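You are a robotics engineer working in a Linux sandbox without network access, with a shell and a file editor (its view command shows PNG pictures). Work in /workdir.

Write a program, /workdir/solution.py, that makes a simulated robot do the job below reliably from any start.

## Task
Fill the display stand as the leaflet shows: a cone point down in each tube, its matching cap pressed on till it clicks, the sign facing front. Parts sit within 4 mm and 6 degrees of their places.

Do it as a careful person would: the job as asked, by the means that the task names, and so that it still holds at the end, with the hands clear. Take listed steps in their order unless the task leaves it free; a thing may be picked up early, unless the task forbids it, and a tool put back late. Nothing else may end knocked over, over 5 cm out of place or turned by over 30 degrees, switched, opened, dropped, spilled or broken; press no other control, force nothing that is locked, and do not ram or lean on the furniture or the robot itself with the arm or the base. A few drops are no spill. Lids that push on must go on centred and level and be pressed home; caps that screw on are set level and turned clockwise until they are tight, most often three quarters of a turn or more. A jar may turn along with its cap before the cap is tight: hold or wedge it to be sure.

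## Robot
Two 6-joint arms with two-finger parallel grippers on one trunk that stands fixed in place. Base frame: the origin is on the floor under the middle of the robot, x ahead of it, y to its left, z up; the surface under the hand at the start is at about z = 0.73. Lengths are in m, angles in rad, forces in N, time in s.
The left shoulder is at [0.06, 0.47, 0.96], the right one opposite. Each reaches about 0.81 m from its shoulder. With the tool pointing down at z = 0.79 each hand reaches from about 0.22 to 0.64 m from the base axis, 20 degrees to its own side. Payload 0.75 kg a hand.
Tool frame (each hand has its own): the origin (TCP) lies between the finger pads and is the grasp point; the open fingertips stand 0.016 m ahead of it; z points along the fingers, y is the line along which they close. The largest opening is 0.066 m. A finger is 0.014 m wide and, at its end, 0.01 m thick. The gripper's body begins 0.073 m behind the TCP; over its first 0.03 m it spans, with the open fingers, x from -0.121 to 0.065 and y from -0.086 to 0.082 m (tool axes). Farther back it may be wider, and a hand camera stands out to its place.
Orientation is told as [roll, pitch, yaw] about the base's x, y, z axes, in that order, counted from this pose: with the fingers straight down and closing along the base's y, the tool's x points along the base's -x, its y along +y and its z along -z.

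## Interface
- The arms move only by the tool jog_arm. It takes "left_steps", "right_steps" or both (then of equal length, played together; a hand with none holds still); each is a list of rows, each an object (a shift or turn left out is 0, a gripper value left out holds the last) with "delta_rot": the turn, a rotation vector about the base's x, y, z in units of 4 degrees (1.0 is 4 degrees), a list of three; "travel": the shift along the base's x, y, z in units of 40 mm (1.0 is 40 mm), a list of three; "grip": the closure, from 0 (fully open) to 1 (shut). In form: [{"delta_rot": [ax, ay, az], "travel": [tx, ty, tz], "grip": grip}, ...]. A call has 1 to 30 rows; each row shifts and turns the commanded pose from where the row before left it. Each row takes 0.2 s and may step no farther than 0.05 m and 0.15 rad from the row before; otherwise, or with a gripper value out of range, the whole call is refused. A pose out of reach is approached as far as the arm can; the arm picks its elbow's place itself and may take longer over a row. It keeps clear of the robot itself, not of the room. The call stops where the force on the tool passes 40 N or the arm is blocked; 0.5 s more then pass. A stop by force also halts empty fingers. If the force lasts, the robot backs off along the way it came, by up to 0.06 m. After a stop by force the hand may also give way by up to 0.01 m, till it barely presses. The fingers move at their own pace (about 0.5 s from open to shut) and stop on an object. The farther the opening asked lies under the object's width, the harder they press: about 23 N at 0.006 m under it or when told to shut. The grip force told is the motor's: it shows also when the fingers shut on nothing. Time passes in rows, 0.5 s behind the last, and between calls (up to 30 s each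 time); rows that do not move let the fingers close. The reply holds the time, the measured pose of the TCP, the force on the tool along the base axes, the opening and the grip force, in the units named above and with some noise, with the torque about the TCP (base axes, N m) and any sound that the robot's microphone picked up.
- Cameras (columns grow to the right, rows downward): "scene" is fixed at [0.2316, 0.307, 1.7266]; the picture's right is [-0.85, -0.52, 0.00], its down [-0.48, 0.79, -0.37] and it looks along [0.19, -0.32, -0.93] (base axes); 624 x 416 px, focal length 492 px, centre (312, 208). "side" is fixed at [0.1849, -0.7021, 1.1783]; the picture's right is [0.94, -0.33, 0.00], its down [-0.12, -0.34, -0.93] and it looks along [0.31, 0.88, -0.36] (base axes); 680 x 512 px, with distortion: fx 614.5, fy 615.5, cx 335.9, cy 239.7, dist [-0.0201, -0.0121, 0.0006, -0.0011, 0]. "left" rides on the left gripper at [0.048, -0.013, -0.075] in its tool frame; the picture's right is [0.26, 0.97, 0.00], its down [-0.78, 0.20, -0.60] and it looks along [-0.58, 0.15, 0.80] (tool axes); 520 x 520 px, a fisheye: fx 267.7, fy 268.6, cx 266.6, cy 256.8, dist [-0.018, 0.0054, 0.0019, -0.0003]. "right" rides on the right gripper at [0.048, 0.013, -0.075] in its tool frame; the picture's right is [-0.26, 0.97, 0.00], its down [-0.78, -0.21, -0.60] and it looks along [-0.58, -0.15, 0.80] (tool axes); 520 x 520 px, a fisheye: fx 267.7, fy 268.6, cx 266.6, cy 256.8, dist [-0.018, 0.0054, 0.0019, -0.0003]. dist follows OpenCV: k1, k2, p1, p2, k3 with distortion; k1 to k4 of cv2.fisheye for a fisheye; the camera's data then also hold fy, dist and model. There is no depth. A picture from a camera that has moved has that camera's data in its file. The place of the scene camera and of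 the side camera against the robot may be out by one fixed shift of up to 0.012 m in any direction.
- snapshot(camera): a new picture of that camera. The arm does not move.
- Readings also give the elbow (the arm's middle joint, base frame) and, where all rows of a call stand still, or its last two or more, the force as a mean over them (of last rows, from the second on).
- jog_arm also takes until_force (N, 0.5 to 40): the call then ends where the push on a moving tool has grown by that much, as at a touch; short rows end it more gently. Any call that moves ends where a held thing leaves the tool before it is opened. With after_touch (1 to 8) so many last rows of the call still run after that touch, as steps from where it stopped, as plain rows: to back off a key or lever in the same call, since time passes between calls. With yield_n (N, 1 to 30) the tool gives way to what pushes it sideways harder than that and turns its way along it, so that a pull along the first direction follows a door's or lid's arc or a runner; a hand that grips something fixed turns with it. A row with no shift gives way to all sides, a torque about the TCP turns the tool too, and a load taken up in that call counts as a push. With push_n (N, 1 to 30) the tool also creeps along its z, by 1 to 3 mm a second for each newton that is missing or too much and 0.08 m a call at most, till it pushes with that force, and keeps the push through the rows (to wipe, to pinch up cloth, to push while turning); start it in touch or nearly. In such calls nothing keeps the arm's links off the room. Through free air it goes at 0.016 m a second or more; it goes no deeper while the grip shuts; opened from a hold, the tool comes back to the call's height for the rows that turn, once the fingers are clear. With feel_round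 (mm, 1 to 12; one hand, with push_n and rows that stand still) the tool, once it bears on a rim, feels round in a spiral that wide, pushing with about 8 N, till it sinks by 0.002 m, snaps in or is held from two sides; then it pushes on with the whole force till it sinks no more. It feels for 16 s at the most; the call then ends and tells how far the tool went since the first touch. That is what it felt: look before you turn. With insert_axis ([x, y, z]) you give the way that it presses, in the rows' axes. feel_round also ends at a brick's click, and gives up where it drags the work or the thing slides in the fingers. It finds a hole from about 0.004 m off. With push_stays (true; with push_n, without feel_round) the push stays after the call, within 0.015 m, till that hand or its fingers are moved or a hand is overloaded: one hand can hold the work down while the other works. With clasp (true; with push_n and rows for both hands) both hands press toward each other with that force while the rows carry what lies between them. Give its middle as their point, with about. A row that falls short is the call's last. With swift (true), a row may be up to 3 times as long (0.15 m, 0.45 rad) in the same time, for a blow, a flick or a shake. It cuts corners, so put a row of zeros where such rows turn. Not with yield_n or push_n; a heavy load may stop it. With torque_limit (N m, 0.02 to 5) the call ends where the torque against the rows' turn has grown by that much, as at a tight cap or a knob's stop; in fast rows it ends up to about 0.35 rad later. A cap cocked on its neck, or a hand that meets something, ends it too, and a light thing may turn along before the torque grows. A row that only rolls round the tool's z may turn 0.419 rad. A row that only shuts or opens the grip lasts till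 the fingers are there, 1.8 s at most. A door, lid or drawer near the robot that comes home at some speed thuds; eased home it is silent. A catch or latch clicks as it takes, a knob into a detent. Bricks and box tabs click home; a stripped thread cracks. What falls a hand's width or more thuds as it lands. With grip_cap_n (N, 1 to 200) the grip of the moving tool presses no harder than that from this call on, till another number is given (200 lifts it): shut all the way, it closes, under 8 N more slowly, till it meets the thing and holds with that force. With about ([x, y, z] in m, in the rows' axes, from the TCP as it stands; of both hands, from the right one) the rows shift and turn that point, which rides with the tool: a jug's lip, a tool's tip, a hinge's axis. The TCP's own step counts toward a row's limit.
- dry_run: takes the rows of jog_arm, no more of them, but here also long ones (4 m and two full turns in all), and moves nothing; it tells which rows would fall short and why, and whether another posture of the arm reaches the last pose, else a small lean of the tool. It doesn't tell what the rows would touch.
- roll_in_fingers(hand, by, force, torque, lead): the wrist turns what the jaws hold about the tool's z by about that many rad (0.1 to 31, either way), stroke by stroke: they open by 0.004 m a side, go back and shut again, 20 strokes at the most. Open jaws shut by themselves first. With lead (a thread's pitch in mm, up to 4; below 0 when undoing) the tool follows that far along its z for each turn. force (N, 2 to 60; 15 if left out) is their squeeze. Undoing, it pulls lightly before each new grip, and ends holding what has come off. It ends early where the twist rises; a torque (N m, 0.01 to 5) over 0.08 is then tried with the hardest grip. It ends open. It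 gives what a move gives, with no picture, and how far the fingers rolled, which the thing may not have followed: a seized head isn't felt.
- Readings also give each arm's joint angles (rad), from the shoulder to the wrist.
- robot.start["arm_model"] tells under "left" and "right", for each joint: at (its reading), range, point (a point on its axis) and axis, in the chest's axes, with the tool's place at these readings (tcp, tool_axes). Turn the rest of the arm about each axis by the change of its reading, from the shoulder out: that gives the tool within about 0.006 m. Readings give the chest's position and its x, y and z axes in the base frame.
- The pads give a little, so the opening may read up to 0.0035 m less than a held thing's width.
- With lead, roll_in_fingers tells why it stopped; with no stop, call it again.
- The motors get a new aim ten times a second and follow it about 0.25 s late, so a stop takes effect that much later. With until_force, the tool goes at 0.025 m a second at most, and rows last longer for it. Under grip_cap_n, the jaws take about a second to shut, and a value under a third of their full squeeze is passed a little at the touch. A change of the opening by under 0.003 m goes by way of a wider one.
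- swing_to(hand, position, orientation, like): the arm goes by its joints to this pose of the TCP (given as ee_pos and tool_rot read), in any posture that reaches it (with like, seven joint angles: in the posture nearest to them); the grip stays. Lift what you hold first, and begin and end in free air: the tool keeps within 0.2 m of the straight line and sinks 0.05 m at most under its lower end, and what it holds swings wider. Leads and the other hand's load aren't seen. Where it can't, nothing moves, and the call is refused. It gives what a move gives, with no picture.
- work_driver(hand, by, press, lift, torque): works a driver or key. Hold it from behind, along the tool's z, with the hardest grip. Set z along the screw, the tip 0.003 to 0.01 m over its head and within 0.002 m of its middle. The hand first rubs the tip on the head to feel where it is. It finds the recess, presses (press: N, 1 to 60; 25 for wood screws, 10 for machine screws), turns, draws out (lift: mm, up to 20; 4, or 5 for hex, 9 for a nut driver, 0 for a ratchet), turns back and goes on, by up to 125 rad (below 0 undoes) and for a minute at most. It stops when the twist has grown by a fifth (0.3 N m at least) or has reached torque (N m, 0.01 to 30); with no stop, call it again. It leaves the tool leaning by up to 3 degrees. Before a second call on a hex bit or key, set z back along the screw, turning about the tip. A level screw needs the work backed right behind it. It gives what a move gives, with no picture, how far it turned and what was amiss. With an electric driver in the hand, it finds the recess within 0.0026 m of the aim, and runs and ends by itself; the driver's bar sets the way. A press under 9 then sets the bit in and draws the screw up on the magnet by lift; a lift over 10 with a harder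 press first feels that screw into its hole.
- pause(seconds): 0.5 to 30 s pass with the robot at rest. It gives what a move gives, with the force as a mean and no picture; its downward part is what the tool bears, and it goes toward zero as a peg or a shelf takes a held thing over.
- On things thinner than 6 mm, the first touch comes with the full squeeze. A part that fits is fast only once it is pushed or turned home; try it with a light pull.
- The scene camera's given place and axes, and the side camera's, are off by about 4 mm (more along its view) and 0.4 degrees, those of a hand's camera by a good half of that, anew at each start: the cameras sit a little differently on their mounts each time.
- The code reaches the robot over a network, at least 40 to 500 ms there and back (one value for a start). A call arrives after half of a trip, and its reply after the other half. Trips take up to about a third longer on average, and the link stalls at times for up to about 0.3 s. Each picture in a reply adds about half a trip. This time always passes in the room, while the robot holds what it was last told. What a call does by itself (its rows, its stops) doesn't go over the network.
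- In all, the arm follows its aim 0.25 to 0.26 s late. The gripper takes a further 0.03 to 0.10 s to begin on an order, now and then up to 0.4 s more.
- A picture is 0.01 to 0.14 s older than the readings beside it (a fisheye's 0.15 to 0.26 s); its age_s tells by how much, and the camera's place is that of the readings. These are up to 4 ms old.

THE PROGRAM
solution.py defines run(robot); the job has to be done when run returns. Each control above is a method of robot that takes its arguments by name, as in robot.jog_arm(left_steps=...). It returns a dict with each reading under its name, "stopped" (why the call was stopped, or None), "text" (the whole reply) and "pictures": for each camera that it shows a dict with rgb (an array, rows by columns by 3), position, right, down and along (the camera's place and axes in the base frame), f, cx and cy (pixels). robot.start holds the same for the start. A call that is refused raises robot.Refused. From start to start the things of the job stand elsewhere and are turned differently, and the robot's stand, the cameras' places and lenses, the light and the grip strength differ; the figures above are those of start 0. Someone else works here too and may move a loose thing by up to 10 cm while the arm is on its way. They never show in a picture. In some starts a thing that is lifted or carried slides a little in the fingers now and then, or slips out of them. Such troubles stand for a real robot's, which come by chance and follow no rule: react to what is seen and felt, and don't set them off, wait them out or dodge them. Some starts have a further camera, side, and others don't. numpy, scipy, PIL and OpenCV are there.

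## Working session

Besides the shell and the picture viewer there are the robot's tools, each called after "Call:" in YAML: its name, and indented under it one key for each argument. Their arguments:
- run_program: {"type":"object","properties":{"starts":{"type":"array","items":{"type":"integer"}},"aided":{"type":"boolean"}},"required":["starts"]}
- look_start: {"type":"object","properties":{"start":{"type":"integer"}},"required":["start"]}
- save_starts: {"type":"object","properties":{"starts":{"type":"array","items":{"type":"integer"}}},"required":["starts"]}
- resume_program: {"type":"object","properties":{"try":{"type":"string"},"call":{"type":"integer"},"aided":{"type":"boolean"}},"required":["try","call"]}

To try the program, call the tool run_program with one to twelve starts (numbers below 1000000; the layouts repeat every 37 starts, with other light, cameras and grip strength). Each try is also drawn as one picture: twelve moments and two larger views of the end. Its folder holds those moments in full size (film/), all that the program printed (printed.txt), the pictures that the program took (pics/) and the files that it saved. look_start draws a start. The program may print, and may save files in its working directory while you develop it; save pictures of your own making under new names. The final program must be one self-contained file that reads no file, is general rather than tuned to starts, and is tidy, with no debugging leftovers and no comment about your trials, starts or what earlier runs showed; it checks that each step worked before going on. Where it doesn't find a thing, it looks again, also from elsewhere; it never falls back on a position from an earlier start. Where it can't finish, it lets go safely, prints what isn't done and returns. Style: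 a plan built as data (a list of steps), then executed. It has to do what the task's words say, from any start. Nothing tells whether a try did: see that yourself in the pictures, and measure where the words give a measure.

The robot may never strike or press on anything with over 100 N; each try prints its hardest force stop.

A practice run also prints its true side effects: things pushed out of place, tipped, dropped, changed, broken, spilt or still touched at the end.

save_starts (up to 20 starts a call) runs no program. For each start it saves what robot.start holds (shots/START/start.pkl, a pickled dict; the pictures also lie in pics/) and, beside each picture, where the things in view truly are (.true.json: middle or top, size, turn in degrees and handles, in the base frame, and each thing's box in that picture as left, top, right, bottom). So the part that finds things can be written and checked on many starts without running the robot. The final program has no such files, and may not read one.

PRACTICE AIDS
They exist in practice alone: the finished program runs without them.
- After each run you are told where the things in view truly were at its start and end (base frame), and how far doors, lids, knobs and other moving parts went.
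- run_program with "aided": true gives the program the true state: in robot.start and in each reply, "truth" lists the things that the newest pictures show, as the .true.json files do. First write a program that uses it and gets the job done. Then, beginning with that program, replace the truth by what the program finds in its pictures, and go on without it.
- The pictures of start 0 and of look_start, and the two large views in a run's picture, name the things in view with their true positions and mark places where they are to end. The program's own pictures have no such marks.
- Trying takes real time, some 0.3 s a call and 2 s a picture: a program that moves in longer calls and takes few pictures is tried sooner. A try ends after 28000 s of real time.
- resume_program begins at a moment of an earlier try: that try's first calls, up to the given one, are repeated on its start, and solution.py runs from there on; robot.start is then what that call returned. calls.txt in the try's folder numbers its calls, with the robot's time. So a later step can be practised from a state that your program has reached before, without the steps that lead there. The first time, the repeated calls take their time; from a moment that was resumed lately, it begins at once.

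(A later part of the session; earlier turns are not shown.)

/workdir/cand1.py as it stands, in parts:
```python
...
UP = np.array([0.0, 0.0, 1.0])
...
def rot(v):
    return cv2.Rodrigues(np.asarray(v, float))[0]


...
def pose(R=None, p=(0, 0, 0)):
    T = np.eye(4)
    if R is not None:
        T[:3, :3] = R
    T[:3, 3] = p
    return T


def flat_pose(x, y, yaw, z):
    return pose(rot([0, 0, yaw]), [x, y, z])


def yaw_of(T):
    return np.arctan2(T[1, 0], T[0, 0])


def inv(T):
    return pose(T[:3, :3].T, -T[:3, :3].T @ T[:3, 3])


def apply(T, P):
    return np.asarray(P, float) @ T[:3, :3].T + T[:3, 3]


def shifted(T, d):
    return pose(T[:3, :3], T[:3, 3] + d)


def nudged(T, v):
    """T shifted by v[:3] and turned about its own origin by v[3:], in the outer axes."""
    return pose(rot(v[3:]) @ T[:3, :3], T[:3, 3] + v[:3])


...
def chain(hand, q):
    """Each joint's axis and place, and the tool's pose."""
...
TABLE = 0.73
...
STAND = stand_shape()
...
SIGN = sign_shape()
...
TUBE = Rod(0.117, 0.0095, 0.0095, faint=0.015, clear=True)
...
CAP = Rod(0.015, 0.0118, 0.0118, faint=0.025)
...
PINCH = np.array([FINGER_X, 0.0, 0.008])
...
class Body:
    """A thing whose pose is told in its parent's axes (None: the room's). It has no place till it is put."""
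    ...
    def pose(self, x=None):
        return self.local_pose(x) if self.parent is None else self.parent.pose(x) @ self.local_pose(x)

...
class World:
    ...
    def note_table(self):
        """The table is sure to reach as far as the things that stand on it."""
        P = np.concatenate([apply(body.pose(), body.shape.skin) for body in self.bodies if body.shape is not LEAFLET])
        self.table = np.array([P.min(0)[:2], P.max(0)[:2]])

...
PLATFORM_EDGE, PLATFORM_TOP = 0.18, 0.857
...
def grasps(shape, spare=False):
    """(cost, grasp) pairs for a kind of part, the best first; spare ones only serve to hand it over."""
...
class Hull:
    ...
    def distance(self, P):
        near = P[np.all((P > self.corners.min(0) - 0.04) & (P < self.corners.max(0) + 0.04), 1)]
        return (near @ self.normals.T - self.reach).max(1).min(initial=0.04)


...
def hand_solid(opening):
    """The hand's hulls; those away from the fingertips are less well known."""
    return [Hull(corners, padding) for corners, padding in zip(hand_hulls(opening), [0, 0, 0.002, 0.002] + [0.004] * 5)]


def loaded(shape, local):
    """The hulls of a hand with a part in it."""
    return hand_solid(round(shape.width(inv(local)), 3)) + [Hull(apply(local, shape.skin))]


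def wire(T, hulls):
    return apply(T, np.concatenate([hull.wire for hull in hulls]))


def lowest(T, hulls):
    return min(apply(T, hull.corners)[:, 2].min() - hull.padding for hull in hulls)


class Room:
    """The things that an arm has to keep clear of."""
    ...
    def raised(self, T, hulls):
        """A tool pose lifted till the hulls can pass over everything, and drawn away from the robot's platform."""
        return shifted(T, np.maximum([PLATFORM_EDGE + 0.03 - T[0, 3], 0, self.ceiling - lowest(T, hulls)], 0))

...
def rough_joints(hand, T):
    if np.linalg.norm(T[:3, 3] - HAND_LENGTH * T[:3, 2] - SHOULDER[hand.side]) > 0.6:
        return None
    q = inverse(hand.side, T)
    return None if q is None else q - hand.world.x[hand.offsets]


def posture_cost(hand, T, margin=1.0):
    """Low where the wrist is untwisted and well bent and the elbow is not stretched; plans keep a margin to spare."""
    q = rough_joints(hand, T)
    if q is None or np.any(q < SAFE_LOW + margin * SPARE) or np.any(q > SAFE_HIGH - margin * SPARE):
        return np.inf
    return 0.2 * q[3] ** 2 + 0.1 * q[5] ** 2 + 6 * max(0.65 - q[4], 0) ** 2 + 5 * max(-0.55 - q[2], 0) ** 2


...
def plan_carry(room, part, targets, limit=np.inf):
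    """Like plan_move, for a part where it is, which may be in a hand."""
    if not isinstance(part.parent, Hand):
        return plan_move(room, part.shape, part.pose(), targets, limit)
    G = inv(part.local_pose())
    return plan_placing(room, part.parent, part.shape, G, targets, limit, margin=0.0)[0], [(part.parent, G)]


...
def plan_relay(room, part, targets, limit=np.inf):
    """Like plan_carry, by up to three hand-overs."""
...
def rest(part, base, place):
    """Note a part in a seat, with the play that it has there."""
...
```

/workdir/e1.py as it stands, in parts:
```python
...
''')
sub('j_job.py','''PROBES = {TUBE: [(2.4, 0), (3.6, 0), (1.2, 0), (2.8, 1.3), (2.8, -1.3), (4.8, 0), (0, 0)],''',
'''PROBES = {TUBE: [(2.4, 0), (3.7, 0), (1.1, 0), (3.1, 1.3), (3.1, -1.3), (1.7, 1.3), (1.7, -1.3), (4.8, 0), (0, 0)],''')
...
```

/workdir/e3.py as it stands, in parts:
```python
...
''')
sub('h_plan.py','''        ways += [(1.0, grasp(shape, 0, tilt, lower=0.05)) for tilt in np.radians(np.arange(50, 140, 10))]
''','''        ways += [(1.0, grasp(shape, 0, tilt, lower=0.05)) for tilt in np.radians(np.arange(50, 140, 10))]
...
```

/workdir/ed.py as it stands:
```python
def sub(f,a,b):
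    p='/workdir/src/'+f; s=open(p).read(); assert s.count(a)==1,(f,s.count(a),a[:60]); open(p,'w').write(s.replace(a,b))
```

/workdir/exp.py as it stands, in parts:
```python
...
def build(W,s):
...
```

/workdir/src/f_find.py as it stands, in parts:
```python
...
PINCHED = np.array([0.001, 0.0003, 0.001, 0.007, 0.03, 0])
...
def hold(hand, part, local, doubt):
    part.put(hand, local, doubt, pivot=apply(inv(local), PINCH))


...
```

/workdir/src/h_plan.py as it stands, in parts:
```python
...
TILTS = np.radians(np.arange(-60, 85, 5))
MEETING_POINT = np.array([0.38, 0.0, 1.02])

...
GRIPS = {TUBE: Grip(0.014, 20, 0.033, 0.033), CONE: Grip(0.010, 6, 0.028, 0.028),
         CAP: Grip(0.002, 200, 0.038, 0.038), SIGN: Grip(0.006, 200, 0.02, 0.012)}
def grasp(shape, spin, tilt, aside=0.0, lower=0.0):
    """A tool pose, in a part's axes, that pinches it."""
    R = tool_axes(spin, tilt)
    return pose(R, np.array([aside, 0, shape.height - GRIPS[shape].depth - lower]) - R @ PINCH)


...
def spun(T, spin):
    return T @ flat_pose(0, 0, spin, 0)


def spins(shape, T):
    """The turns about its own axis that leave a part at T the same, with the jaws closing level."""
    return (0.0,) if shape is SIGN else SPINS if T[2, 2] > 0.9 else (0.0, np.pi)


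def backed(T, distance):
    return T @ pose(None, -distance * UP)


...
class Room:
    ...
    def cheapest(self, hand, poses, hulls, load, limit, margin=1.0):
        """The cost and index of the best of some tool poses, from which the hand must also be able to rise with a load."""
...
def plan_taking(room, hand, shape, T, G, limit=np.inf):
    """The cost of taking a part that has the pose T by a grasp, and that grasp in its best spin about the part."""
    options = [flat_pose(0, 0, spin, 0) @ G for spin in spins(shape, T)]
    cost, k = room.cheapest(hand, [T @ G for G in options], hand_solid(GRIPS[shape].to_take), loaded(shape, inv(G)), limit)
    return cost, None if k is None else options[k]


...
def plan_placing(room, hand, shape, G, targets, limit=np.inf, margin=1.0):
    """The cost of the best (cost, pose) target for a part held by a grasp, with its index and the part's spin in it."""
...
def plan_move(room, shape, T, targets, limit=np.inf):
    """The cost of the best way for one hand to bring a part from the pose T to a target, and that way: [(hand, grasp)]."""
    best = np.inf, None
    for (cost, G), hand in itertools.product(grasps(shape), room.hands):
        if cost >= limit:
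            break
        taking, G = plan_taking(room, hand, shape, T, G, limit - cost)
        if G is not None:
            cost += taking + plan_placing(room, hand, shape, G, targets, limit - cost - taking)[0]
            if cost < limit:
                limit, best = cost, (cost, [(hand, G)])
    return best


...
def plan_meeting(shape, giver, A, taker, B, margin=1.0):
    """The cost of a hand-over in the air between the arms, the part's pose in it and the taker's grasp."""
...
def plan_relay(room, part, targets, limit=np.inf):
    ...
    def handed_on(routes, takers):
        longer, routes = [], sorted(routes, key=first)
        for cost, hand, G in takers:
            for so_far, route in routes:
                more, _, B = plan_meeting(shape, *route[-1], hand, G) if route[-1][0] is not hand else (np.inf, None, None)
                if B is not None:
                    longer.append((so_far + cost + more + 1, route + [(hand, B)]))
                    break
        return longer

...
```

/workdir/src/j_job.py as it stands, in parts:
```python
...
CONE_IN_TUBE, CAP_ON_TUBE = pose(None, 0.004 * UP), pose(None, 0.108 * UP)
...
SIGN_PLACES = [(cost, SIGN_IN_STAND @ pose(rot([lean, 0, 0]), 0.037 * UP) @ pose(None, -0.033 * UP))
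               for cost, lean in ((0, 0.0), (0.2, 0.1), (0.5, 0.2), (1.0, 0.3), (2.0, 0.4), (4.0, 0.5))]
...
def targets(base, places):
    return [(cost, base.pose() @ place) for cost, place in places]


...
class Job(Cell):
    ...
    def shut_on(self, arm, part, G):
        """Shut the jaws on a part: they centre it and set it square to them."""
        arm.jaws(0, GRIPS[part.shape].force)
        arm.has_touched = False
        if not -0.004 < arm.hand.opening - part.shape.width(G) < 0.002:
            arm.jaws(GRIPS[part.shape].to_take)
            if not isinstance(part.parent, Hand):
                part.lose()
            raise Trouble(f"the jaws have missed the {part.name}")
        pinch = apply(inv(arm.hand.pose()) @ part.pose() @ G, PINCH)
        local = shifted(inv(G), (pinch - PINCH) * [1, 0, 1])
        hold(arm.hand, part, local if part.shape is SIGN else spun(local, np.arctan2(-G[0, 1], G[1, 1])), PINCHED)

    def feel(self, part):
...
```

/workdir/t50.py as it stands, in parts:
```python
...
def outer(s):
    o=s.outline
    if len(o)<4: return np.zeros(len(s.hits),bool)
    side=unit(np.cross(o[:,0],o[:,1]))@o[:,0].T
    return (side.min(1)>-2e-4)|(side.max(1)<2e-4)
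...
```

```bash
cd /workdir && cat src/b_kin.py && cat > t82.py <<'EOF'
from exp import *
from j_job import *
import builtins,pickle,time
builtins.trace=lambda *a,**k:None
def world(s,seed,jit=0.0):
    W=World(); B=build(W,s); r=np.random.default_rng(seed*100+s)
    if jit:
        for k in('stand','holder'): B[k].local=nudged(B[k].local,np.r_[r.normal(0,jit,2),0,0,0,r.normal(0,10*jit)])
    W.note_table()
    for h in W.hands.values():
        for sl in (h.offsets,h.base): W.x[sl]=r.normal(size=len(sl))*np.sqrt(np.diag(W.P)[sl])*(seed>0)
    caps=B['caps'][:6]
    while len(caps)<6: caps.append(Body(W,'cap',CAP))
    for t,c,k,p in zip(B['tubes'],B['cones'],caps,STAND.seats):
        rest(t,B['stand'],pose(None,p)); rest(c,t,CONE_IN_TUBE); rest(k,t,CAP_ON_TUBE)
    return W,B
def desc(route): return " > ".join(f"{h.side[0]}{np.degrees(np.arccos(-G[2, 2])):.0f}@{apply(G, PINCH)[0]*1000:.0f}" for h,G in route) if route else '-'
def job(a):
    s,seed=a; W,B=world(s,seed); room=Room(W,(B['sign'],)); tg=targets(B['stand'],SIGN_PLACES); t=time.time()
    c,r=plan_carry(room,B['sign'],tg)
    if c>4:
        c2,r2=plan_relay(room,B['sign'],tg,c)
        if c2<c: c,r=c2,r2
    return s,seed,c,desc(r),time.time()-t
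if __name__=='__main__':
    from multiprocessing import Pool
    R=Pool(2).map(job,[(s,k) for s in range(37) for k in range(5)],1)
    for s in range(37):
        X=[r for r in R if r[0]==s]
        if max(x[2] for x in X)>4.5: print(s,[round(float(x[2]),1) for x in X],X[0][3],'t%.0f'%max(x[4] for x in X))
EOF
export OMP_NUM_THREADS=1 OPENBLAS_NUM_THREADS=1; time python t82.py
```

```text
from a_geom import *  # DEV

# -------------------------------------------------------------- kinematics

SIDE = {"left": -1.0, "right": 1.0}
SHOULDER = {"left": np.array([0.06, 0.47, 0.96]), "right": np.array([0.06, -0.47, 0.96])}
UPPER_ARM = np.array([0.06, 0.0, 0.3])
FOREARM = 0.3
HAND_LENGTH = 0.1997
FLANGE_TO_TOOL = np.array([[0.0, 0.0, 1.0], [0.0, 1.0, 0.0], [-1.0, 0.0, 0.0]])
JOINT_AXES = np.eye(3)[[2, 1, 1, 0, 1, 0]]
JOINT_LOW = np.array([-3.05, -1.81, -1.53, -3.05, -1.83, -3.05])
JOINT_HIGH = np.array([3.05, 1.22, 1.53, 3.05, 2.19, 3.05])
LINKS = np.array([[0, 0, 0], UPPER_ARM, [0, 0, 0], [FOREARM, 0, 0], [0, 0, 0], [HAND_LENGTH, 0, 0]])


def joints_from_reading(hand, angles):
    s = SIDE[hand]
    return np.array([s * angles[0], angles[1], angles[3] - np.pi / 2, s * angles[4], angles[5], s * angles[6]])


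def chain(hand, q):
    """Each joint's axis and place, and the tool's pose."""
    R, p = np.eye(3), SHOULDER[hand]
    axes, places = [], []
    for axis, angle, link in zip(JOINT_AXES, q, LINKS):
        axes.append(R @ axis)
        places.append(p)
        R = R @ rot(axis * angle)
        p = p + R @ link
    return np.array(axes), np.array(places), pose(R @ FLANGE_TO_TOOL, p)


def forward(hand, q):
    return chain(hand, q)[2]


def jacobian(hand, q):
    axes, places, T = chain(hand, q)
    return np.vstack([np.cross(axes, T[:3, 3] - places).T, axes.T])


def inverse(hand, T, near=None):
    """Joint angles, elbow up, for a tool pose; None where it is out of reach."""
    w = T[:3, 3] - HAND_LENGTH * T[:3, 2] - SHOULDER[hand]
    upper, far = np.linalg.norm(UPPER_ARM), np.linalg.norm(w)
    cosine = (far ** 2 - upper ** 2 - FOREARM ** 2) / (2 * upper * FOREARM)
    if abs(cosine) > 0.995:
        return None
    bend = np.arccos(cosine)
    rise = np.arctan2(w[2], np.hypot(w[0], w[1])) + np.arctan2(FOREARM * np.sin(bend), upper + FOREARM * cosine)
    crook = np.arctan2(UPPER_ARM[2], UPPER_ARM[0])
    q = [np.arctan2(w[1], w[0]), crook - rise, bend - crook]
    M = (rot([0, 0, q[0]]) @ rot([0, q[1] + q[2], 0])).T @ T[:3, :3] @ FLANGE_TO_TOOL.T
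    wrist = np.array([np.arctan2(M[1, 0], -M[2, 0]), np.arccos(np.clip(M[0, 0], -1, 1)), np.arctan2(M[0, 1], M[0, 2])])
    flipped = np.array([wrap(wrist[0] + np.pi), -wrist[1], wrap(wrist[2] + np.pi)])
    if near is not None and np.abs(flipped - near[3:]).sum() < np.abs(wrist - near[3:]).sum():
        wrist = flipped
    return np.r_[q, wrist]


def weight_torques(hand, q):
    """The torque that the links' weight puts on each joint."""
    axes, places, T = chain(hand, q)
    lumps = [(1, 0.8, 0.27 * places[1] + 0.73 * places[2]),
             (2, 0.74, 0.38 * places[2] + 0.62 * places[4]),
             (4, 0.12, apply(T, [0, 0, -0.15])),
             (5, 0.6, apply(T, [-0.024, 0, -0.09]))]
    torques = np.zeros(6)
    for last, mass, centre in lumps:
        moments = np.cross(centre - places[:last + 1], -9.81 * mass * UP)
        torques[:last + 1] += np.sum(moments * axes[:last + 1], axis=1)
    return torques
0 [5.8, 5.8, 5.8, 5.7, 5.8] r30@38 > l25@-38 t10
1 [5.9, 6.0, 6.2, 6.1, 6.1] r0@-38 > l55@38 t11
5 [5.6, 5.5, 5.4, 5.8, 5.5] r0@-38 > l55@38 t9
11 [5.3, 5.3, 5.4, 5.2, 5.2] r55@38 t11
13 [5.8, 6.0, 5.7, 5.8, 5.9] r15@-38 > l70@38 t6
14 [6.7, 6.8, 7.0, 6.8, 6.8] r0@-38 > l55@38 > r40@-38 t10
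15 [6.1, 6.2, 6.0, 6.2, 6.1] r70@-38 > l10@38 t9
18 [5.8, inf, 12.4, 5.3, 3.8] r5@0 t13
20 [7.3, 7.2, 7.2, 7.3, 7.4] r15@-38 > l70@38 > r25@-38 t8
21 [5.4, 5.4, 5.4, 5.4, 5.1] r0@-38 > l55@38 t6
36 [7.1, 7.1, 7.1, 7.1, 7.2] r15@-38 > l70@38 > r25@-38 t9
real	7m8.847s
user	13m58.349s
sys	0m2.746s
```

```bash
cd /workdir && cat > t83.py <<'EOF'
from t82 import *
import sys
W,B=world(18,int(sys.argv[1])); room=Room(W,(B['sign'],)); tg=targets(B['stand'],SIGN_PLACES); h=W.hands['right']
print(W.x[h.offsets].round(3), B['sign'].pose()[:3,3].round(3), np.degrees(yaw_of(B['sign'].pose())))
def parts(side,q,T,hulls):
    _, places, read = chain(side, q)
    P = apply(inv(T), room.points); P = P[np.linalg.norm(P - [0, 0, -0.07], axis=1) < 0.24]
    edges, forearm = wire(read, hulls), np.linspace(places[2], places[4], 8)
    return np.round(1000*np.array([min(hull.distance(P) for hull in hulls), lowest(T, hulls) - TABLE + 0.004,np.maximum(edges[:, 0] - PLATFORM_EDGE, edges[:, 2] - PLATFORM_TOP).min(),np.linalg.norm(room.points[::7, None] - forearm, axis=-1).min(initial=1.0) - 0.045])).astype(int).tolist()
for c,G in grasps(SIGN):
    tilt=np.degrees(np.arctan2(G[0,2]*-G[1,1]*-1,-G[2,2]))
    if abs(tilt)>31: continue
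    best=[]
    for i,(e,t) in enumerate(tg):
        T=t@G; q=rough_joints(h,T)
        if q is None: continue
        pc=max(posture_cost(h,T),posture_cost(h,room.raised(T,loaded(SIGN,inv(G)))))
        p=parts('right',q,T,hand_solid(.012))
        if min(p)>0: best.append((i,round(float(pc),1),p))
    T=B['sign'].pose()@G; q=rough_joints(h,T)
    if best: print('tilt %.0f aside %.0f flip %d'%(tilt,apply(G,PINCH)[0]*1000,G[1,1]<0),'take',round(float(posture_cost(h,T)),1),q.round(2)[3:],parts('right',q,T,hand_solid(.02)),'place',best[:2])
EOF
python t83.py 1; python t83.py 4
```

```text
[ 0.005  0.009 -0.014 -0.063 -0.003  0.069] [ 0.268 -0.288  0.736] -93.0
tilt 15 aside 0 flip 0 take 0.7 [-0.17  0.79  2.57] [18, 37, -2, 185] place [(4, 0.9, [2, 38, 4, 110]), (5, inf, [6, 38, 3, 119])]
tilt 15 aside 38 flip 0 take 0.6 [-0.21  0.73  2.53] [17, 37, -4, 184] place [(4, 0.9, [2, 38, 41, 110]), (5, inf, [6, 38, 41, 118])]
tilt 15 aside -38 flip 1 take 0.8 [ 0.63  0.37 -1.42] [17, 37, 0, 185] place [(4, 0.8, [2, 38, 20, 110]), (5, 1.1, [6, 38, 13, 118])]
tilt 15 aside 0 flip 1 take 0.9 [ 0.7   0.36 -1.61] [18, 37, -2, 184] place [(4, 0.8, [2, 38, 23, 105]), (5, inf, [6, 38, 15, 114])]
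tilt 15 aside 38 flip 1 take 0.9 [ 0.75  0.37 -1.79] [18, 37, -4, 187] place [(3, 0.7, [3, 39, 36, 101]), (4, 0.8, [5, 38, 31, 109])]
tilt 10 aside 0 flip 0 take 0.6 [-0.12  0.7   2.5 ] [19, 37, -2, 188] place [(3, 0.4, [1, 39, 12, 106]), (4, 0.8, [5, 39, 11, 114])]
tilt 10 aside 38 flip 0 take 0.6 [-0.15  0.64  2.44] [18, 37, -4, 188] place [(4, 0.7, [4, 39, 48, 113]), (5, inf, [7, 38, 48, 121])]
tilt 10 aside -38 flip 1 take 0.5 [ 0.37  0.42 -1.13] [18, 37, -1, 188] place [(4, 0.8, [4, 39, 17, 113]), (5, 1.2, [7, 38, 9, 121])]
tilt 10 aside 0 flip 1 take 0.6 [ 0.42  0.4  -1.29] [19, 37, -3, 189] place [(3, 0.6, [1, 39, 24, 101]), (4, 0.8, [5, 39, 17, 110])]
tilt 10 aside 38 flip 1 take 0.7 [ 0.47  0.38 -1.46] [18, 37, -5, 189] place [(3, 0.6, [3, 39, 27, 101]), (4, 0.8, [6, 39, 21, 109])]
tilt 20 aside 38 flip 0 take 0.7 [-0.25  0.82  2.6 ] [18, 37, -4, 180] place [(5, inf, [5, 38, 34, 114])]
tilt 20 aside -38 flip 1 take 1.0 [ 0.96  0.35 -1.78] [18, 37, 0, 180] place [(5, inf, [5, 38, 17, 111])]
tilt 20 aside 0 flip 1 take 1.1 [ 1.01  0.37 -1.96] [18, 37, -2, 180] place [(5, inf, [4, 38, 22, 110])]
tilt 20 aside 38 flip 1 take 1.0 [ 1.02  0.4  -2.12] [18, 37, -4, 185] place [(3, 0.7, [4, 39, 44, 102]), (4, 0.9, [5, 38, 42, 110])]
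tilt 5 aside 0 flip 0 take 0.6 [-0.04  0.61  2.4 ] [19, 38, -1, 190] place [(3, 0.2, [4, 39, 20, 107]), (4, 0.6, [6, 39, 19, 115])]
tilt 5 aside 38 flip 0 take 0.6 [-0.06  0.56  2.32] [19, 38, -2, 191] place [(3, 0.2, [2, 39, 57, 105]), (4, 0.5, [6, 39, 56, 113])]
tilt 5 aside -38 flip 1 take 0.2 [ 0.19  0.5  -0.92] [19, 38, -1, 190] place [(3, 0.5, [2, 39, 16, 108]), (4, 0.8, [6, 39, 9, 116])]
tilt 5 aside 0 flip 1 take 0.3 [ 0.21  0.46 -1.04] [19, 38, -3, 191] place [(3, 0.5, [4, 39, 16, 107]), (4, 0.8, [6, 39, 9, 115])]
tilt 5 aside 38 flip 1 take 0.4 [ 0.24  0.43 -1.18] [19, 38, -4, 190] place [(3, 0.6, [4, 39, 18, 102]), (4, 0.7, [6, 39, 11, 110])]
tilt 25 aside 38 flip 0 take 0.7 [-0.29  0.91  2.65] [18, 37, -4, 173] place [(5, 1.6, [4, 38, 26, 108])]
tilt 25 aside -38 flip 1 take 1.2 [ 1.28  0.37 -2.15] [18, 37, 1, 173] place [(5, inf, [4, 38, 20, 103])]
tilt 25 aside 38 flip 1 take 1.1 [ 1.24  0.45 -2.4 ] [19, 37, -3, 184] place [(3, 0.8, [5, 39, 55, 104]), (4, 0.9, [5, 38, 53, 111])]
tilt 0 aside 0 flip 0 take 0.6 [0.06 0.53 2.26] [19, 38, 0, 191] place [(3, 0.2, [4, 40, 29, 107]), (4, 0.4, [7, 39, 28, 115])]
tilt 0 aside 38 flip 0 take 0.6 [0.06 0.48 2.15] [19, 38, 0, 191] place [(3, 0.1, [4, 40, 66, 103]), (4, 0.3, [7, 39, 65, 111])]
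tilt -0 aside -38 flip 1 take 0.1 [ 0.06  0.58 -0.77] [19, 38, 0, 191] place [(3, 0.5, [4, 40, 7, 107]), (4, 0.9, [7, 39, 1, 116])]
tilt -0 aside 0 flip 1 take 0.2 [ 0.06  0.53 -0.86] [19, 38, -1, 190] place [(3, 0.5, [4, 40, 7, 107]), (4, 0.8, [7, 39, 1, 115])]
tilt -0 aside 38 flip 1 take 0.2 [ 0.06  0.49 -0.97] [19, 38, -1, 191] place [(3, 0.5, [4, 40, 8, 103]), (4, 0.8, [7, 39, 3, 112])]
tilt 30 aside 38 flip 0 take 0.7 [-0.31  0.99  2.69] [19, 37, -4, 165] place [(5, 1.4, [2, 38, 18, 101])]
tilt 30 aside -38 flip 1 take 1.3 [ 1.53  0.44 -2.45] [19, 37, 2, 165] place [(5, inf, [2, 38, 25, 97])]
tilt 30 aside 38 flip 1 take 1.2 [ 1.39  0.52 -2.63] [18, 37, -2, 182] place [(2, 0.7, [2, 39, 70, 100]), (3, 0.8, [5, 39, 67, 106])]
tilt -5 aside 0 flip 0 take 0.7 [0.22 0.45 2.08] [19, 38, 1, 190] place [(3, 0.1, [4, 39, 37, 104]), (4, 0.2, [6, 39, 36, 112])]
tilt -5 aside 38 flip 0 take 0.7 [0.24 0.42 1.93] [19, 38, 1, 189] place [(3, 0.1, [4, 39, 74, 102]), (4, 0.1, [6, 39, 74, 110])]
tilt -10 aside -38 flip 0 take 0.8 [0.38 0.41 1.98] [18, 37, 2, 187] place [(4, 0.2, [4, 39, 7, 111]), (5, 0.4, [7, 38, 6, 120])]
tilt -10 aside 0 flip 0 take 0.8 [0.44 0.39 1.82] [19, 37, 2, 187] place [(4, 0.1, [5, 39, 44, 108]), (5, 0.3, [6, 38, 44, 116])]
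tilt -10 aside 38 flip 0 take 0.8 [0.48 0.38 1.64] [18, 37, 2, 188] place [(3, 0.1, [3, 39, 82, 101]), (4, 0.1, [6, 39, 81, 109])]
tilt -15 aside -38 flip 0 take 0.9 [0.66 0.36 1.67] [17, 37, 2, 183] place [(4, 0.1, [1, 38, 15, 107]), (5, 0.3, [6, 38, 14, 115])]
tilt -15 aside 0 flip 0 take 0.8 [0.73 0.36 1.48] [18, 37, 2, 182] place [(5, 0.2, [6, 38, 52, 112])]
tilt -15 aside 38 flip 0 take 0.8 [0.77 0.37 1.3 ] [18, 37, 1, 186] place [(3, 0.1, [3, 39, 90, 101]), (4, 0.1, [5, 38, 89, 109])]
tilt -20 aside -38 flip 0 take 0.9 [0.99 0.34 1.3 ] [18, 37, 2, 177] place [(5, 0.2, [5, 38, 23, 108])]
tilt -20 aside 0 flip 0 take 0.8 [1.04 0.36 1.12] [18, 37, 1, 178] place [(5, 0.2, [2, 38, 60, 109])]
tilt -20 aside 38 flip 0 take 0.7 [1.04 0.39 0.97] [18, 37, 1, 185] place [(3, 0.1, [4, 39, 99, 103]), (4, 0.1, [5, 38, 98, 110])]
tilt -25 aside -38 flip 0 take 0.9 [1.32 0.37 0.93] [18, 37, 3, 170] place [(5, 0.2, [4, 38, 31, 101])]
tilt -25 aside 38 flip 0 take 0.6 [1.26 0.45 0.69] [19, 37, -1, 183] place [(3, 0.1, [5, 39, 108, 105]), (4, 0.1, [5, 38, 107, 112])]
tilt -30 aside -38 flip 0 take 0.8 [1.56 0.44 0.63] [19, 37, 1, 162] place [(5, 0.2, [2, 38, 40, 94])]
tilt -30 aside 38 flip 0 take 0.5 [1.4  0.53 0.47] [18, 37, -1, 181] place [(2, 0.1, [2, 39, 118, 101]), (3, 0.1, [5, 39, 117, 107])]
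[-0.003 -0.009  0.029  0.071  0.006 -0.021] [ 0.268 -0.288  0.736] -93.0
tilt 15 aside 0 flip 0 take 0.7 [-0.3   0.78  2.66] [18, 37, 15, 186] place [(4, 1.0, [2, 38, 11, 103]), (5, inf, [6, 38, 8, 111])]
tilt 15 aside 38 flip 0 take 0.7 [-0.34  0.72  2.62] [17, 37, 14, 186] place [(4, 1.0, [2, 38, 49, 104]), (5, inf, [6, 38, 47, 110])]
tilt 15 aside -38 flip 1 take 0.7 [ 0.5   0.36 -1.33] [17, 37, 12, 186] place [(4, 0.7, [2, 38, 15, 104]), (5, 1.0, [6, 38, 8, 111])]
tilt 15 aside 0 flip 1 take 0.8 [ 0.57  0.35 -1.52] [18, 37, 11, 186] place [(4, 0.7, [2, 38, 17, 99]), (5, 0.9, [6, 38, 10, 107])]
tilt 15 aside 38 flip 1 take 0.9 [ 0.62  0.36 -1.7 ] [18, 37, 9, 187] place [(3, 0.6, [3, 39, 40, 97]), (4, 0.7, [5, 38, 38, 104])]
tilt 10 aside 0 flip 0 take 0.7 [-0.25  0.69  2.59] [19, 37, 15, 190] place [(3, 0.4, [1, 39, 21, 101]), (4, 0.9, [5, 39, 19, 108])]
tilt 10 aside 38 flip 0 take 0.7 [-0.28  0.64  2.53] [18, 37, 13, 189] place [(4, 0.7, [4, 39, 57, 107]), (5, inf, [7, 38, 55, 114])]
tilt 10 aside -38 flip 1 take 0.5 [ 0.24  0.41 -1.04] [18, 37, 13, 189] place [(4, 0.7, [4, 39, 10, 107]), (5, 1.1, [7, 38, 3, 114])]
tilt 10 aside 0 flip 1 take 0.6 [ 0.29  0.39 -1.2 ] [19, 37, 12, 190] place [(3, 0.5, [1, 39, 16, 97]), (4, 0.7, [5, 39, 10, 104])]
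tilt 10 aside 38 flip 1 take 0.7 [ 0.34  0.38 -1.37] [18, 37, 10, 189] place [(3, 0.6, [3, 39, 31, 97]), (4, 0.7, [6, 39, 29, 104])]
tilt 20 aside 0 flip 0 take 0.8 [-0.34  0.87  2.72] [18, 37, 16, 181] place [(5, inf, [4, 38, 1, 106])]
tilt 20 aside 38 flip 0 take 0.8 [-0.39  0.81  2.69] [18, 37, 14, 181] place [(5, inf, [5, 38, 39, 106])]
tilt 20 aside -38 flip 1 take 1.0 [ 0.82  0.34 -1.69] [18, 37, 11, 181] place [(5, 1.0, [5, 38, 12, 103])]
tilt 20 aside 0 flip 1 take 1.0 [ 0.88  0.36 -1.87] [18, 37, 10, 180] place [(5, 0.9, [4, 38, 16, 103])]
tilt 20 aside 38 flip 1 take 1.0 [ 0.89  0.39 -2.03] [18, 37, 8, 185] place [(3, 0.7, [4, 39, 50, 98]), (4, 0.8, [5, 38, 48, 105])]
tilt 5 aside 0 flip 0 take 0.6 [-0.18  0.6   2.49] [19, 38, 14, 192] place [(3, 0.3, [4, 39, 29, 103]), (4, 0.7, [6, 39, 27, 109])]
tilt 5 aside 38 flip 0 take 0.6 [-0.2   0.55  2.41] [19, 38, 13, 192] place [(3, 0.2, [2, 39, 67, 100]), (4, 0.5, [6, 39, 65, 107])]
tilt 5 aside -38 flip 1 take 0.2 [ 0.05  0.49 -0.83] [19, 38, 14, 192] place [(3, 0.5, [2, 39, 9, 104]), (4, 0.8, [6, 39, 3, 110])]
tilt 5 aside 0 flip 1 take 0.3 [ 0.08  0.45 -0.95] [19, 38, 12, 191] place [(3, 0.5, [4, 39, 9, 102]), (4, 0.7, [6, 39, 3, 109])]
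tilt 5 aside 38 flip 1 take 0.4 [ 0.1   0.42 -1.09] [19, 38, 11, 191] place [(3, 0.5, [4, 39, 22, 98]), (4, 0.7, [6, 39, 20, 104])]
tilt 25 aside 38 flip 0 take 0.8 [-0.42  0.9   2.74] [18, 37, 14, 174] place [(5, 1.7, [4, 38, 27, 100])]
tilt 25 aside -38 flip 1 take 1.2 [ 1.15  0.36 -2.06] [18, 37, 10, 174] place [(5, 1.0, [4, 38, 15, 96])]
tilt 25 aside 38 flip 1 take 1.0 [ 1.11  0.44 -2.32] [19, 37, 7, 182] place [(3, 0.7, [5, 39, 61, 100]), (4, 0.8, [5, 38, 59, 106])]
tilt 0 aside -38 flip 0 take 0.6 [-0.07  0.56  2.44] [19, 38, 15, 192] place [(3, 0.2, [4, 40, 1, 103])]
tilt 0 aside 0 flip 0 take 0.7 [-0.07  0.52  2.35] [19, 38, 13, 192] place [(3, 0.2, [4, 40, 38, 103]), (4, 0.4, [7, 39, 36, 109])]
tilt 0 aside 38 flip 0 take 0.7 [-0.07  0.48  2.24] [19, 38, 12, 192] place [(3, 0.1, [4, 40, 76, 98]), (4, 0.3, [7, 39, 74, 105])]
tilt -0 aside 38 flip 1 take 0.2 [-0.07  0.48 -0.88] [19, 38, 12, 193] place [(3, 0.5, [4, 40, 13, 99]), (4, 0.7, [7, 39, 11, 106])]
tilt 30 aside 38 flip 0 take 0.8 [-0.45  0.98  2.78] [19, 37, 15, 166] place [(5, 1.5, [2, 38, 18, 93])]
tilt 30 aside -38 flip 1 take 1.2 [ 1.4   0.43 -2.36] [19, 37, 9, 165] place [(5, inf, [2, 38, 21, 89])]
tilt 30 aside 38 flip 1 take 1.1 [ 1.26  0.51 -2.54] [18, 37, 5, 180] place [(2, 0.6, [2, 39, 75, 97]), (3, 0.7, [5, 39, 72, 103])]
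tilt -5 aside -38 flip 0 take 0.7 [0.06 0.48 2.29] [19, 38, 14, 191] place [(3, 0.2, [2, 39, 9, 102]), (4, 0.4, [6, 39, 7, 109])]
tilt -5 aside 0 flip 0 take 0.7 [0.08 0.44 2.17] [19, 38, 12, 191] place [(3, 0.1, [4, 39, 47, 100]), (4, 0.2, [6, 39, 45, 107])]
tilt -5 aside 38 flip 0 take 0.8 [0.11 0.41 2.02] [19, 38, 11, 191] place [(3, 0.1, [4, 39, 85, 97]), (4, 0.1, [6, 39, 83, 104])]
tilt -5 aside 38 flip 1 take 0.1 [-0.19  0.56 -0.72] [19, 38, 12, 191] place [(3, 0.4, [2, 39, 5, 101]), (4, 0.8, [6, 39, 3, 108])]
tilt -10 aside -38 flip 0 take 0.8 [0.25 0.4  2.07] [18, 37, 13, 188] place [(4, 0.2, [4, 39, 15, 105]), (5, 0.4, [7, 38, 13, 112])]
tilt -10 aside 0 flip 0 take 0.8 [0.3  0.38 1.91] [19, 37, 11, 189] place [(4, 0.1, [5, 39, 53, 102]), (5, 0.3, [6, 38, 51, 109])]
tilt -10 aside 38 flip 0 take 0.8 [0.35 0.37 1.73] [18, 37, 10, 188] place [(3, 0.1, [3, 39, 93, 97]), (4, 0.1, [6, 39, 91, 104])]
tilt -15 aside -38 flip 0 take 0.9 [0.52 0.35 1.76] [17, 37, 12, 184] place [(4, 0.1, [1, 38, 23, 101]), (5, 0.2, [6, 38, 21, 108])]
tilt -15 aside 0 flip 0 take 0.9 [0.59 0.35 1.57] [18, 37, 11, 183] place [(5, 0.1, [6, 38, 59, 105])]
tilt -15 aside 38 flip 0 take 0.8 [0.64 0.36 1.39] [18, 37, 9, 186] place [(3, 0.1, [3, 39, 100, 98]), (4, 0.1, [5, 38, 98, 104])]
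tilt -20 aside -38 flip 0 take 0.9 [0.86 0.34 1.39] [18, 37, 11, 178] place [(5, 0.2, [5, 38, 29, 100])]
tilt -20 aside 0 flip 0 take 0.8 [0.91 0.36 1.21] [18, 37, 9, 178] place [(5, 0.1, [2, 38, 67, 102])]
tilt -20 aside 38 flip 0 take 0.7 [0.91 0.39 1.06] [18, 37, 8, 184] place [(3, 0.1, [4, 39, 108, 99]), (4, 0.1, [5, 38, 106, 105])]
tilt -25 aside -38 flip 0 take 0.9 [1.18 0.37 1.02] [18, 37, 9, 170] place [(5, 0.2, [4, 38, 37, 93])]
tilt -25 aside 38 flip 0 take 0.6 [1.12 0.44 0.78] [19, 37, 6, 181] place [(3, 0.1, [5, 39, 116, 101]), (4, 0.1, [5, 38, 114, 107])]
tilt -30 aside -38 flip 0 take 0.7 [1.43 0.43 0.72] [19, 37, 8, 161] place [(5, 0.2, [2, 38, 46, 87])]
tilt -30 aside 38 flip 0 take 0.5 [1.27 0.52 0.56] [18, 37, 5, 179] place [(2, 0.1, [2, 39, 126, 98]), (3, 0.1, [5, 39, 125, 104])]
```

```bash
cd /workdir && cat > e6.py <<'EOF'
from ed import sub
sub('h_plan.py','''    """The cost of taking a part that has the pose T by a grasp, and that grasp in its best spin about the part."""
    options = [flat_pose(0, 0, spin, 0) @ G for spin in spins(shape, T)]
    cost, k = room.cheapest(hand, [T @ G for G in options], hand_solid(GRIPS[shape].to_take), loaded(shape, inv(G)), limit)
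    return cost, None if k is None else options[k]
''','''    """The cost of taking a part that has the pose T by a grasp, and that grasp in its best spin or lean."""
    best = np.inf, None
    for extra, turns in ((0, np.outer(spins(shape, T), UP)), (1.5, SIGN_PLAY if shape is SIGN else [])):
        options = [pose(rot(turn)) @ G for turn in turns]
        cost, k = room.cheapest(hand, [T @ option for option in options], hand_solid(GRIPS[shape].to_take),
                                loaded(shape, inv(G)), min(limit, best[0]) - extra)
        if k is not None:
            best = cost + extra, options[k]
    return best
''')
sub('h_plan.py','''MEETING_POINT =''','''SIGN_PLAY = [(0.1, 0, 0), (-0.1, 0, 0)]
MEETING_POINT =''')
sub('h_plan.py','''def backed(T, distance):''','''def squared(shape, G):
    """A grasp without the spin or lean with which it was taken: the jaws set a part square to them."""
    turn = [np.arctan(G[2, 1] / G[1, 1]), 0, 0] if shape is SIGN else [0, 0, np.arctan2(-G[0, 1], G[1, 1])]
    return pose(rot(turn).T) @ G


def backed(T, distance):''')
sub('h_plan.py','''        taking, G = plan_taking(room, hand, shape, T, G, limit - cost)
        if G is not None:
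            cost += taking + plan_placing(room, hand, shape, G, targets, limit - cost - taking)[0]
            if cost < limit:
                limit, best = cost, (cost, [(hand, G)])
''','''        taking, taken = plan_taking(room, hand, shape, T, G, limit - cost)
        if taken is not None:
            cost += taking + plan_placing(room, hand, shape, G, targets, limit - cost - taking)[0]
            if cost < limit:
                limit, best = cost, (cost, [(hand, taken)])
''')
sub('h_plan.py','''            for so_far, route in routes:
                more, _, B = plan_meeting(shape, *route[-1], hand, G) if route[-1][0] is not hand else (np.inf, None, None)
''','''            for so_far, route in routes:
                giver, A = route[-1]
                more, _, B = plan_meeting(shape, giver, squared(shape, A), hand, G) if giver is not hand else [None] * 3
''')
sub('j_job.py','''        local = shifted(inv(G), (pinch - PINCH) * [1, 0, 1])
        hold(arm.hand, part, local if part.shape is SIGN else spun(local, np.arctan2(-G[0, 1], G[1, 1])), PINCHED)
''','''        hold(arm.hand, part, shifted(inv(squared(part.shape, G)), (pinch - PINCH) * [1, 0, 1]), PINCHED)
''')
EOF
python e6.py; cat > t84.py <<'EOF'
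from t82 import *
from multiprocessing import Pool
for r in Pool(2).map(job,[(18,k) for k in range(12)],1): print(r)
G=grasp(SIGN,np.pi,.3,.038); print(np.abs(squared(SIGN,pose(rot([.1,0,0]))@G)-G).max())
G=grasp(TUBE,0,.3); H=flat_pose(0,0,2,0)@G; print(np.abs(squared(TUBE,H)-G).max(), np.abs(spun(inv(H),np.arctan2(-H[0,1],H[1,1]))-inv(G)).max())
EOF
export OMP_NUM_THREADS=1 OPENBLAS_NUM_THREADS=1; python t84.py
```

```text
(18, 0, np.float64(5.178642628728667), 'r8@0', 16.968138694763184)
(18, 1, np.float64(5.244717701772533), 'r26@38', 18.566516876220703)
(18, 2, np.float64(5.263231613929927), 'r8@0', 17.263330459594727)
(18, 3, np.float64(5.163707265923609), 'r6@38', 17.000497579574585)
(18, 4, np.float64(3.8302303572590097), 'r5@0', 4.514387845993042)
(18, 5, np.float64(5.34932861288858), 'r26@38', 16.93804383277893)
(18, 6, np.float64(4.124555160426887), 'r25@38', 15.788216590881348)
(18, 7, np.float64(3.875425534383503), 'r0@-38', 5.083988666534424)
(18, 8, np.float64(3.9652819047001993), 'r0@-38', 5.068699359893799)
(18, 9, np.float64(5.19390855250398), 'r8@0', 18.52767848968506)
(18, 10, np.float64(5.32833689604193), 'r26@38', 16.458253145217896)
(18, 11, np.float64(4.256492014533543), 'r25@38', 16.36901879310608)
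1.1102230246251565e-16
1.1102230246251565e-16 1.1102230246251565e-16
```

```bash
cd /workdir; ls; ls src; wc -l src/*; diff <(cat good_026.py) solution.py && echo same
```

```text
__pycache__
build.py
cand1.py
caps.pkl
dev.py
devsol.py
droptest.py
dump.py
e1.py
e2.py
e3.py
e4.py
e5.py
e6.py
ed.py
exp.py
geomfit.py
good_026.py
held.py
mont.py
multi.py
pics
plot.py
runs
shots
show.py
solution.py
src
src_bak1
src_bak2
src_bak3
src_bak4
start0
stats.py
t1.py
t10.py
t11.py
t12.py
t13.py
t14.py
t15.py
t16.py
t17.py
t18.py
t19.py
t2.py
t20.py
t21.py
t22.py
t23.py
t24.py
t25.py
t26.py
t27.py
t28.py
t29.py
t3.py
t30.py
t31.py
t32.py
t33.py
t34.py
t35.py
t36.py
t37.py
t38.py
t39.py
t4.py
t40.py
t41.py
t42.py
t43.py
t44.py
t45.py
t46.py
t47.py
t48.py
t49.py
t5.py
t50.py
t51.py
t52.py
t53.py
t54.py
t55.py
t56.py
t57.py
t58.py
t59.py
t6.py
t60.py
t61.py
t62.py
t63.py
t64.py
t65.py
t66.py
t67.py
t68.py
t69.py
t7.py
t70.py
t71.py
t72.py
t73.py
t74.py
t75.pkl
t75.py
t76.py
t77.py
t78.py
t79.py
t8.py
t80.py
t81.py
t82.py
t83.py
t84.py
t9.py
truth.py
v
__pycache__
a_geom.py
b_kin.py
c_edges.py
d_shapes.py
e_world.py
f_find.py
g_arm.py
h_plan.py
i_cell.py
j_job.py
tracer.py
      0 src/__pycache__
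    149 src/a_geom.py
     73 src/b_kin.py
    166 src/c_edges.py
    179 src/d_shapes.py
    344 src/e_world.py
    215 src/f_find.py
    189 src/g_arm.py
    339 src/h_plan.py
    227 src/i_cell.py
    460 src/j_job.py
     45 src/tracer.py
   2386 total
samewc: src/__pycache__: Is a directory
```

```bash
cd /workdir; cat build.py; cat e6.py; cat t82.py
```

```text
import glob,re,sys
out=[]
for f in sorted(glob.glob('/workdir/src/[a-z]_*.py')):
    L=[l for l in open(f).read().splitlines() if not l.rstrip().endswith('# DEV')]
    out.append('\n'.join(L).strip('\n'))
s='\n\n\n'.join(out)+'\n'
s=re.sub(r'\n{4,}','\n\n\n',s)
assert 'trace(' not in s and 'DEV' not in s
open(sys.argv[1] if len(sys.argv)>1 else '/workdir/solution.py','w').write(s)
print(len(s.splitlines()),'lines, longest',max(map(len,s.splitlines())))
from ed import sub
sub('h_plan.py','''    """The cost of taking a part that has the pose T by a grasp, and that grasp in its best spin about the part."""
    options = [flat_pose(0, 0, spin, 0) @ G for spin in spins(shape, T)]
    cost, k = room.cheapest(hand, [T @ G for G in options], hand_solid(GRIPS[shape].to_take), loaded(shape, inv(G)), limit)
    return cost, None if k is None else options[k]
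''','''    """The cost of taking a part that has the pose T by a grasp, and that grasp in its best spin or lean."""
    best = np.inf, None
    for extra, turns in ((0, np.outer(spins(shape, T), UP)), (1.5, SIGN_PLAY if shape is SIGN else [])):
        options = [pose(rot(turn)) @ G for turn in turns]
        cost, k = room.cheapest(hand, [T @ option for option in options], hand_solid(GRIPS[shape].to_take),
                                loaded(shape, inv(G)), min(limit, best[0]) - extra)
        if k is not None:
            best = cost + extra, options[k]
    return best
''')
sub('h_plan.py','''MEETING_POINT =''','''SIGN_PLAY = [(0.1, 0, 0), (-0.1, 0, 0)]
MEETING_POINT =''')
sub('h_plan.py','''def backed(T, distance):''','''def squared(shape, G):
    """A grasp without the spin or lean with which it was taken: the jaws set a part square to them."""
    turn = [np.arctan(G[2, 1] / G[1, 1]), 0, 0] if shape is SIGN else [0, 0, np.arctan2(-G[0, 1], G[1, 1])]
    return pose(rot(turn).T) @ G


def backed(T, distance):''')
sub('h_plan.py','''        taking, G = plan_taking(room, hand, shape, T, G, limit - cost)
        if G is not None:
            cost += taking + plan_placing(room, hand, shape, G, targets, limit - cost - taking)[0]
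            if cost < limit:
                limit, best = cost, (cost, [(hand, G)])
''','''        taking, taken = plan_taking(room, hand, shape, T, G, limit - cost)
        if taken is not None:
            cost += taking + plan_placing(room, hand, shape, G, targets, limit - cost - taking)[0]
            if cost < limit:
                limit, best = cost, (cost, [(hand, taken)])
''')
sub('h_plan.py','''            for so_far, route in routes:
                more, _, B = plan_meeting(shape, *route[-1], hand, G) if route[-1][0] is not hand else (np.inf, None, None)
''','''            for so_far, route in routes:
                giver, A = route[-1]
                more, _, B = plan_meeting(shape, giver, squared(shape, A), hand, G) if giver is not hand else [None] * 3
''')
sub('j_job.py','''        local = shifted(inv(G), (pinch - PINCH) * [1, 0, 1])
        hold(arm.hand, part, local if part.shape is SIGN else spun(local, np.arctan2(-G[0, 1], G[1, 1])), PINCHED)
''','''        hold(arm.hand, part, shifted(inv(squared(part.shape, G)), (pinch - PINCH) * [1, 0, 1]), PINCHED)
''')
from exp import *
from j_job import *
import builtins,pickle,time
builtins.trace=lambda *a,**k:None
def world(s,seed,jit=0.0):
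    W=World(); B=build(W,s); r=np.random.default_rng(seed*100+s)
    if jit:
        for k in('stand','holder'): B[k].local=nudged(B[k].local,np.r_[r.normal(0,jit,2),0,0,0,r.normal(0,10*jit)])
    W.note_table()
    for h in W.hands.values():
        for sl in (h.offsets,h.base): W.x[sl]=r.normal(size=len(sl))*np.sqrt(np.diag(W.P)[sl])*(seed>0)
    caps=B['caps'][:6]
    while len(caps)<6: caps.append(Body(W,'cap',CAP))
    for t,c,k,p in zip(B['tubes'],B['cones'],caps,STAND.seats):
        rest(t,B['stand'],pose(None,p)); rest(c,t,CONE_IN_TUBE); rest(k,t,CAP_ON_TUBE)
    return W,B
def desc(route): return " > ".join(f"{h.side[0]}{np.degrees(np.arccos(-G[2, 2])):.0f}@{apply(G, PINCH)[0]*1000:.0f}" for h,G in route) if route else '-'
def job(a):
    s,seed=a; W,B=world(s,seed); room=Room(W,(B['sign'],)); tg=targets(B['stand'],SIGN_PLACES); t=time.time()
    c,r=plan_carry(room,B['sign'],tg)
    if c>4:
        c2,r2=plan_relay(room,B['sign'],tg,c)
        if c2<c: c,r=c2,r2
    return s,seed,c,desc(r),time.time()-t
if __name__=='__main__':
    from multiprocessing import Pool
    R=Pool(2).map(job,[(s,k) for s in range(37) for k in range(5)],1)
    for s in range(37):
        X=[r for r in R if r[0]==s]
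        if max(x[2] for x in X)>4.5: print(s,[round(float(x[2]),1) for x in X],X[0][3],'t%.0f'%max(x[4] for x in X))
```

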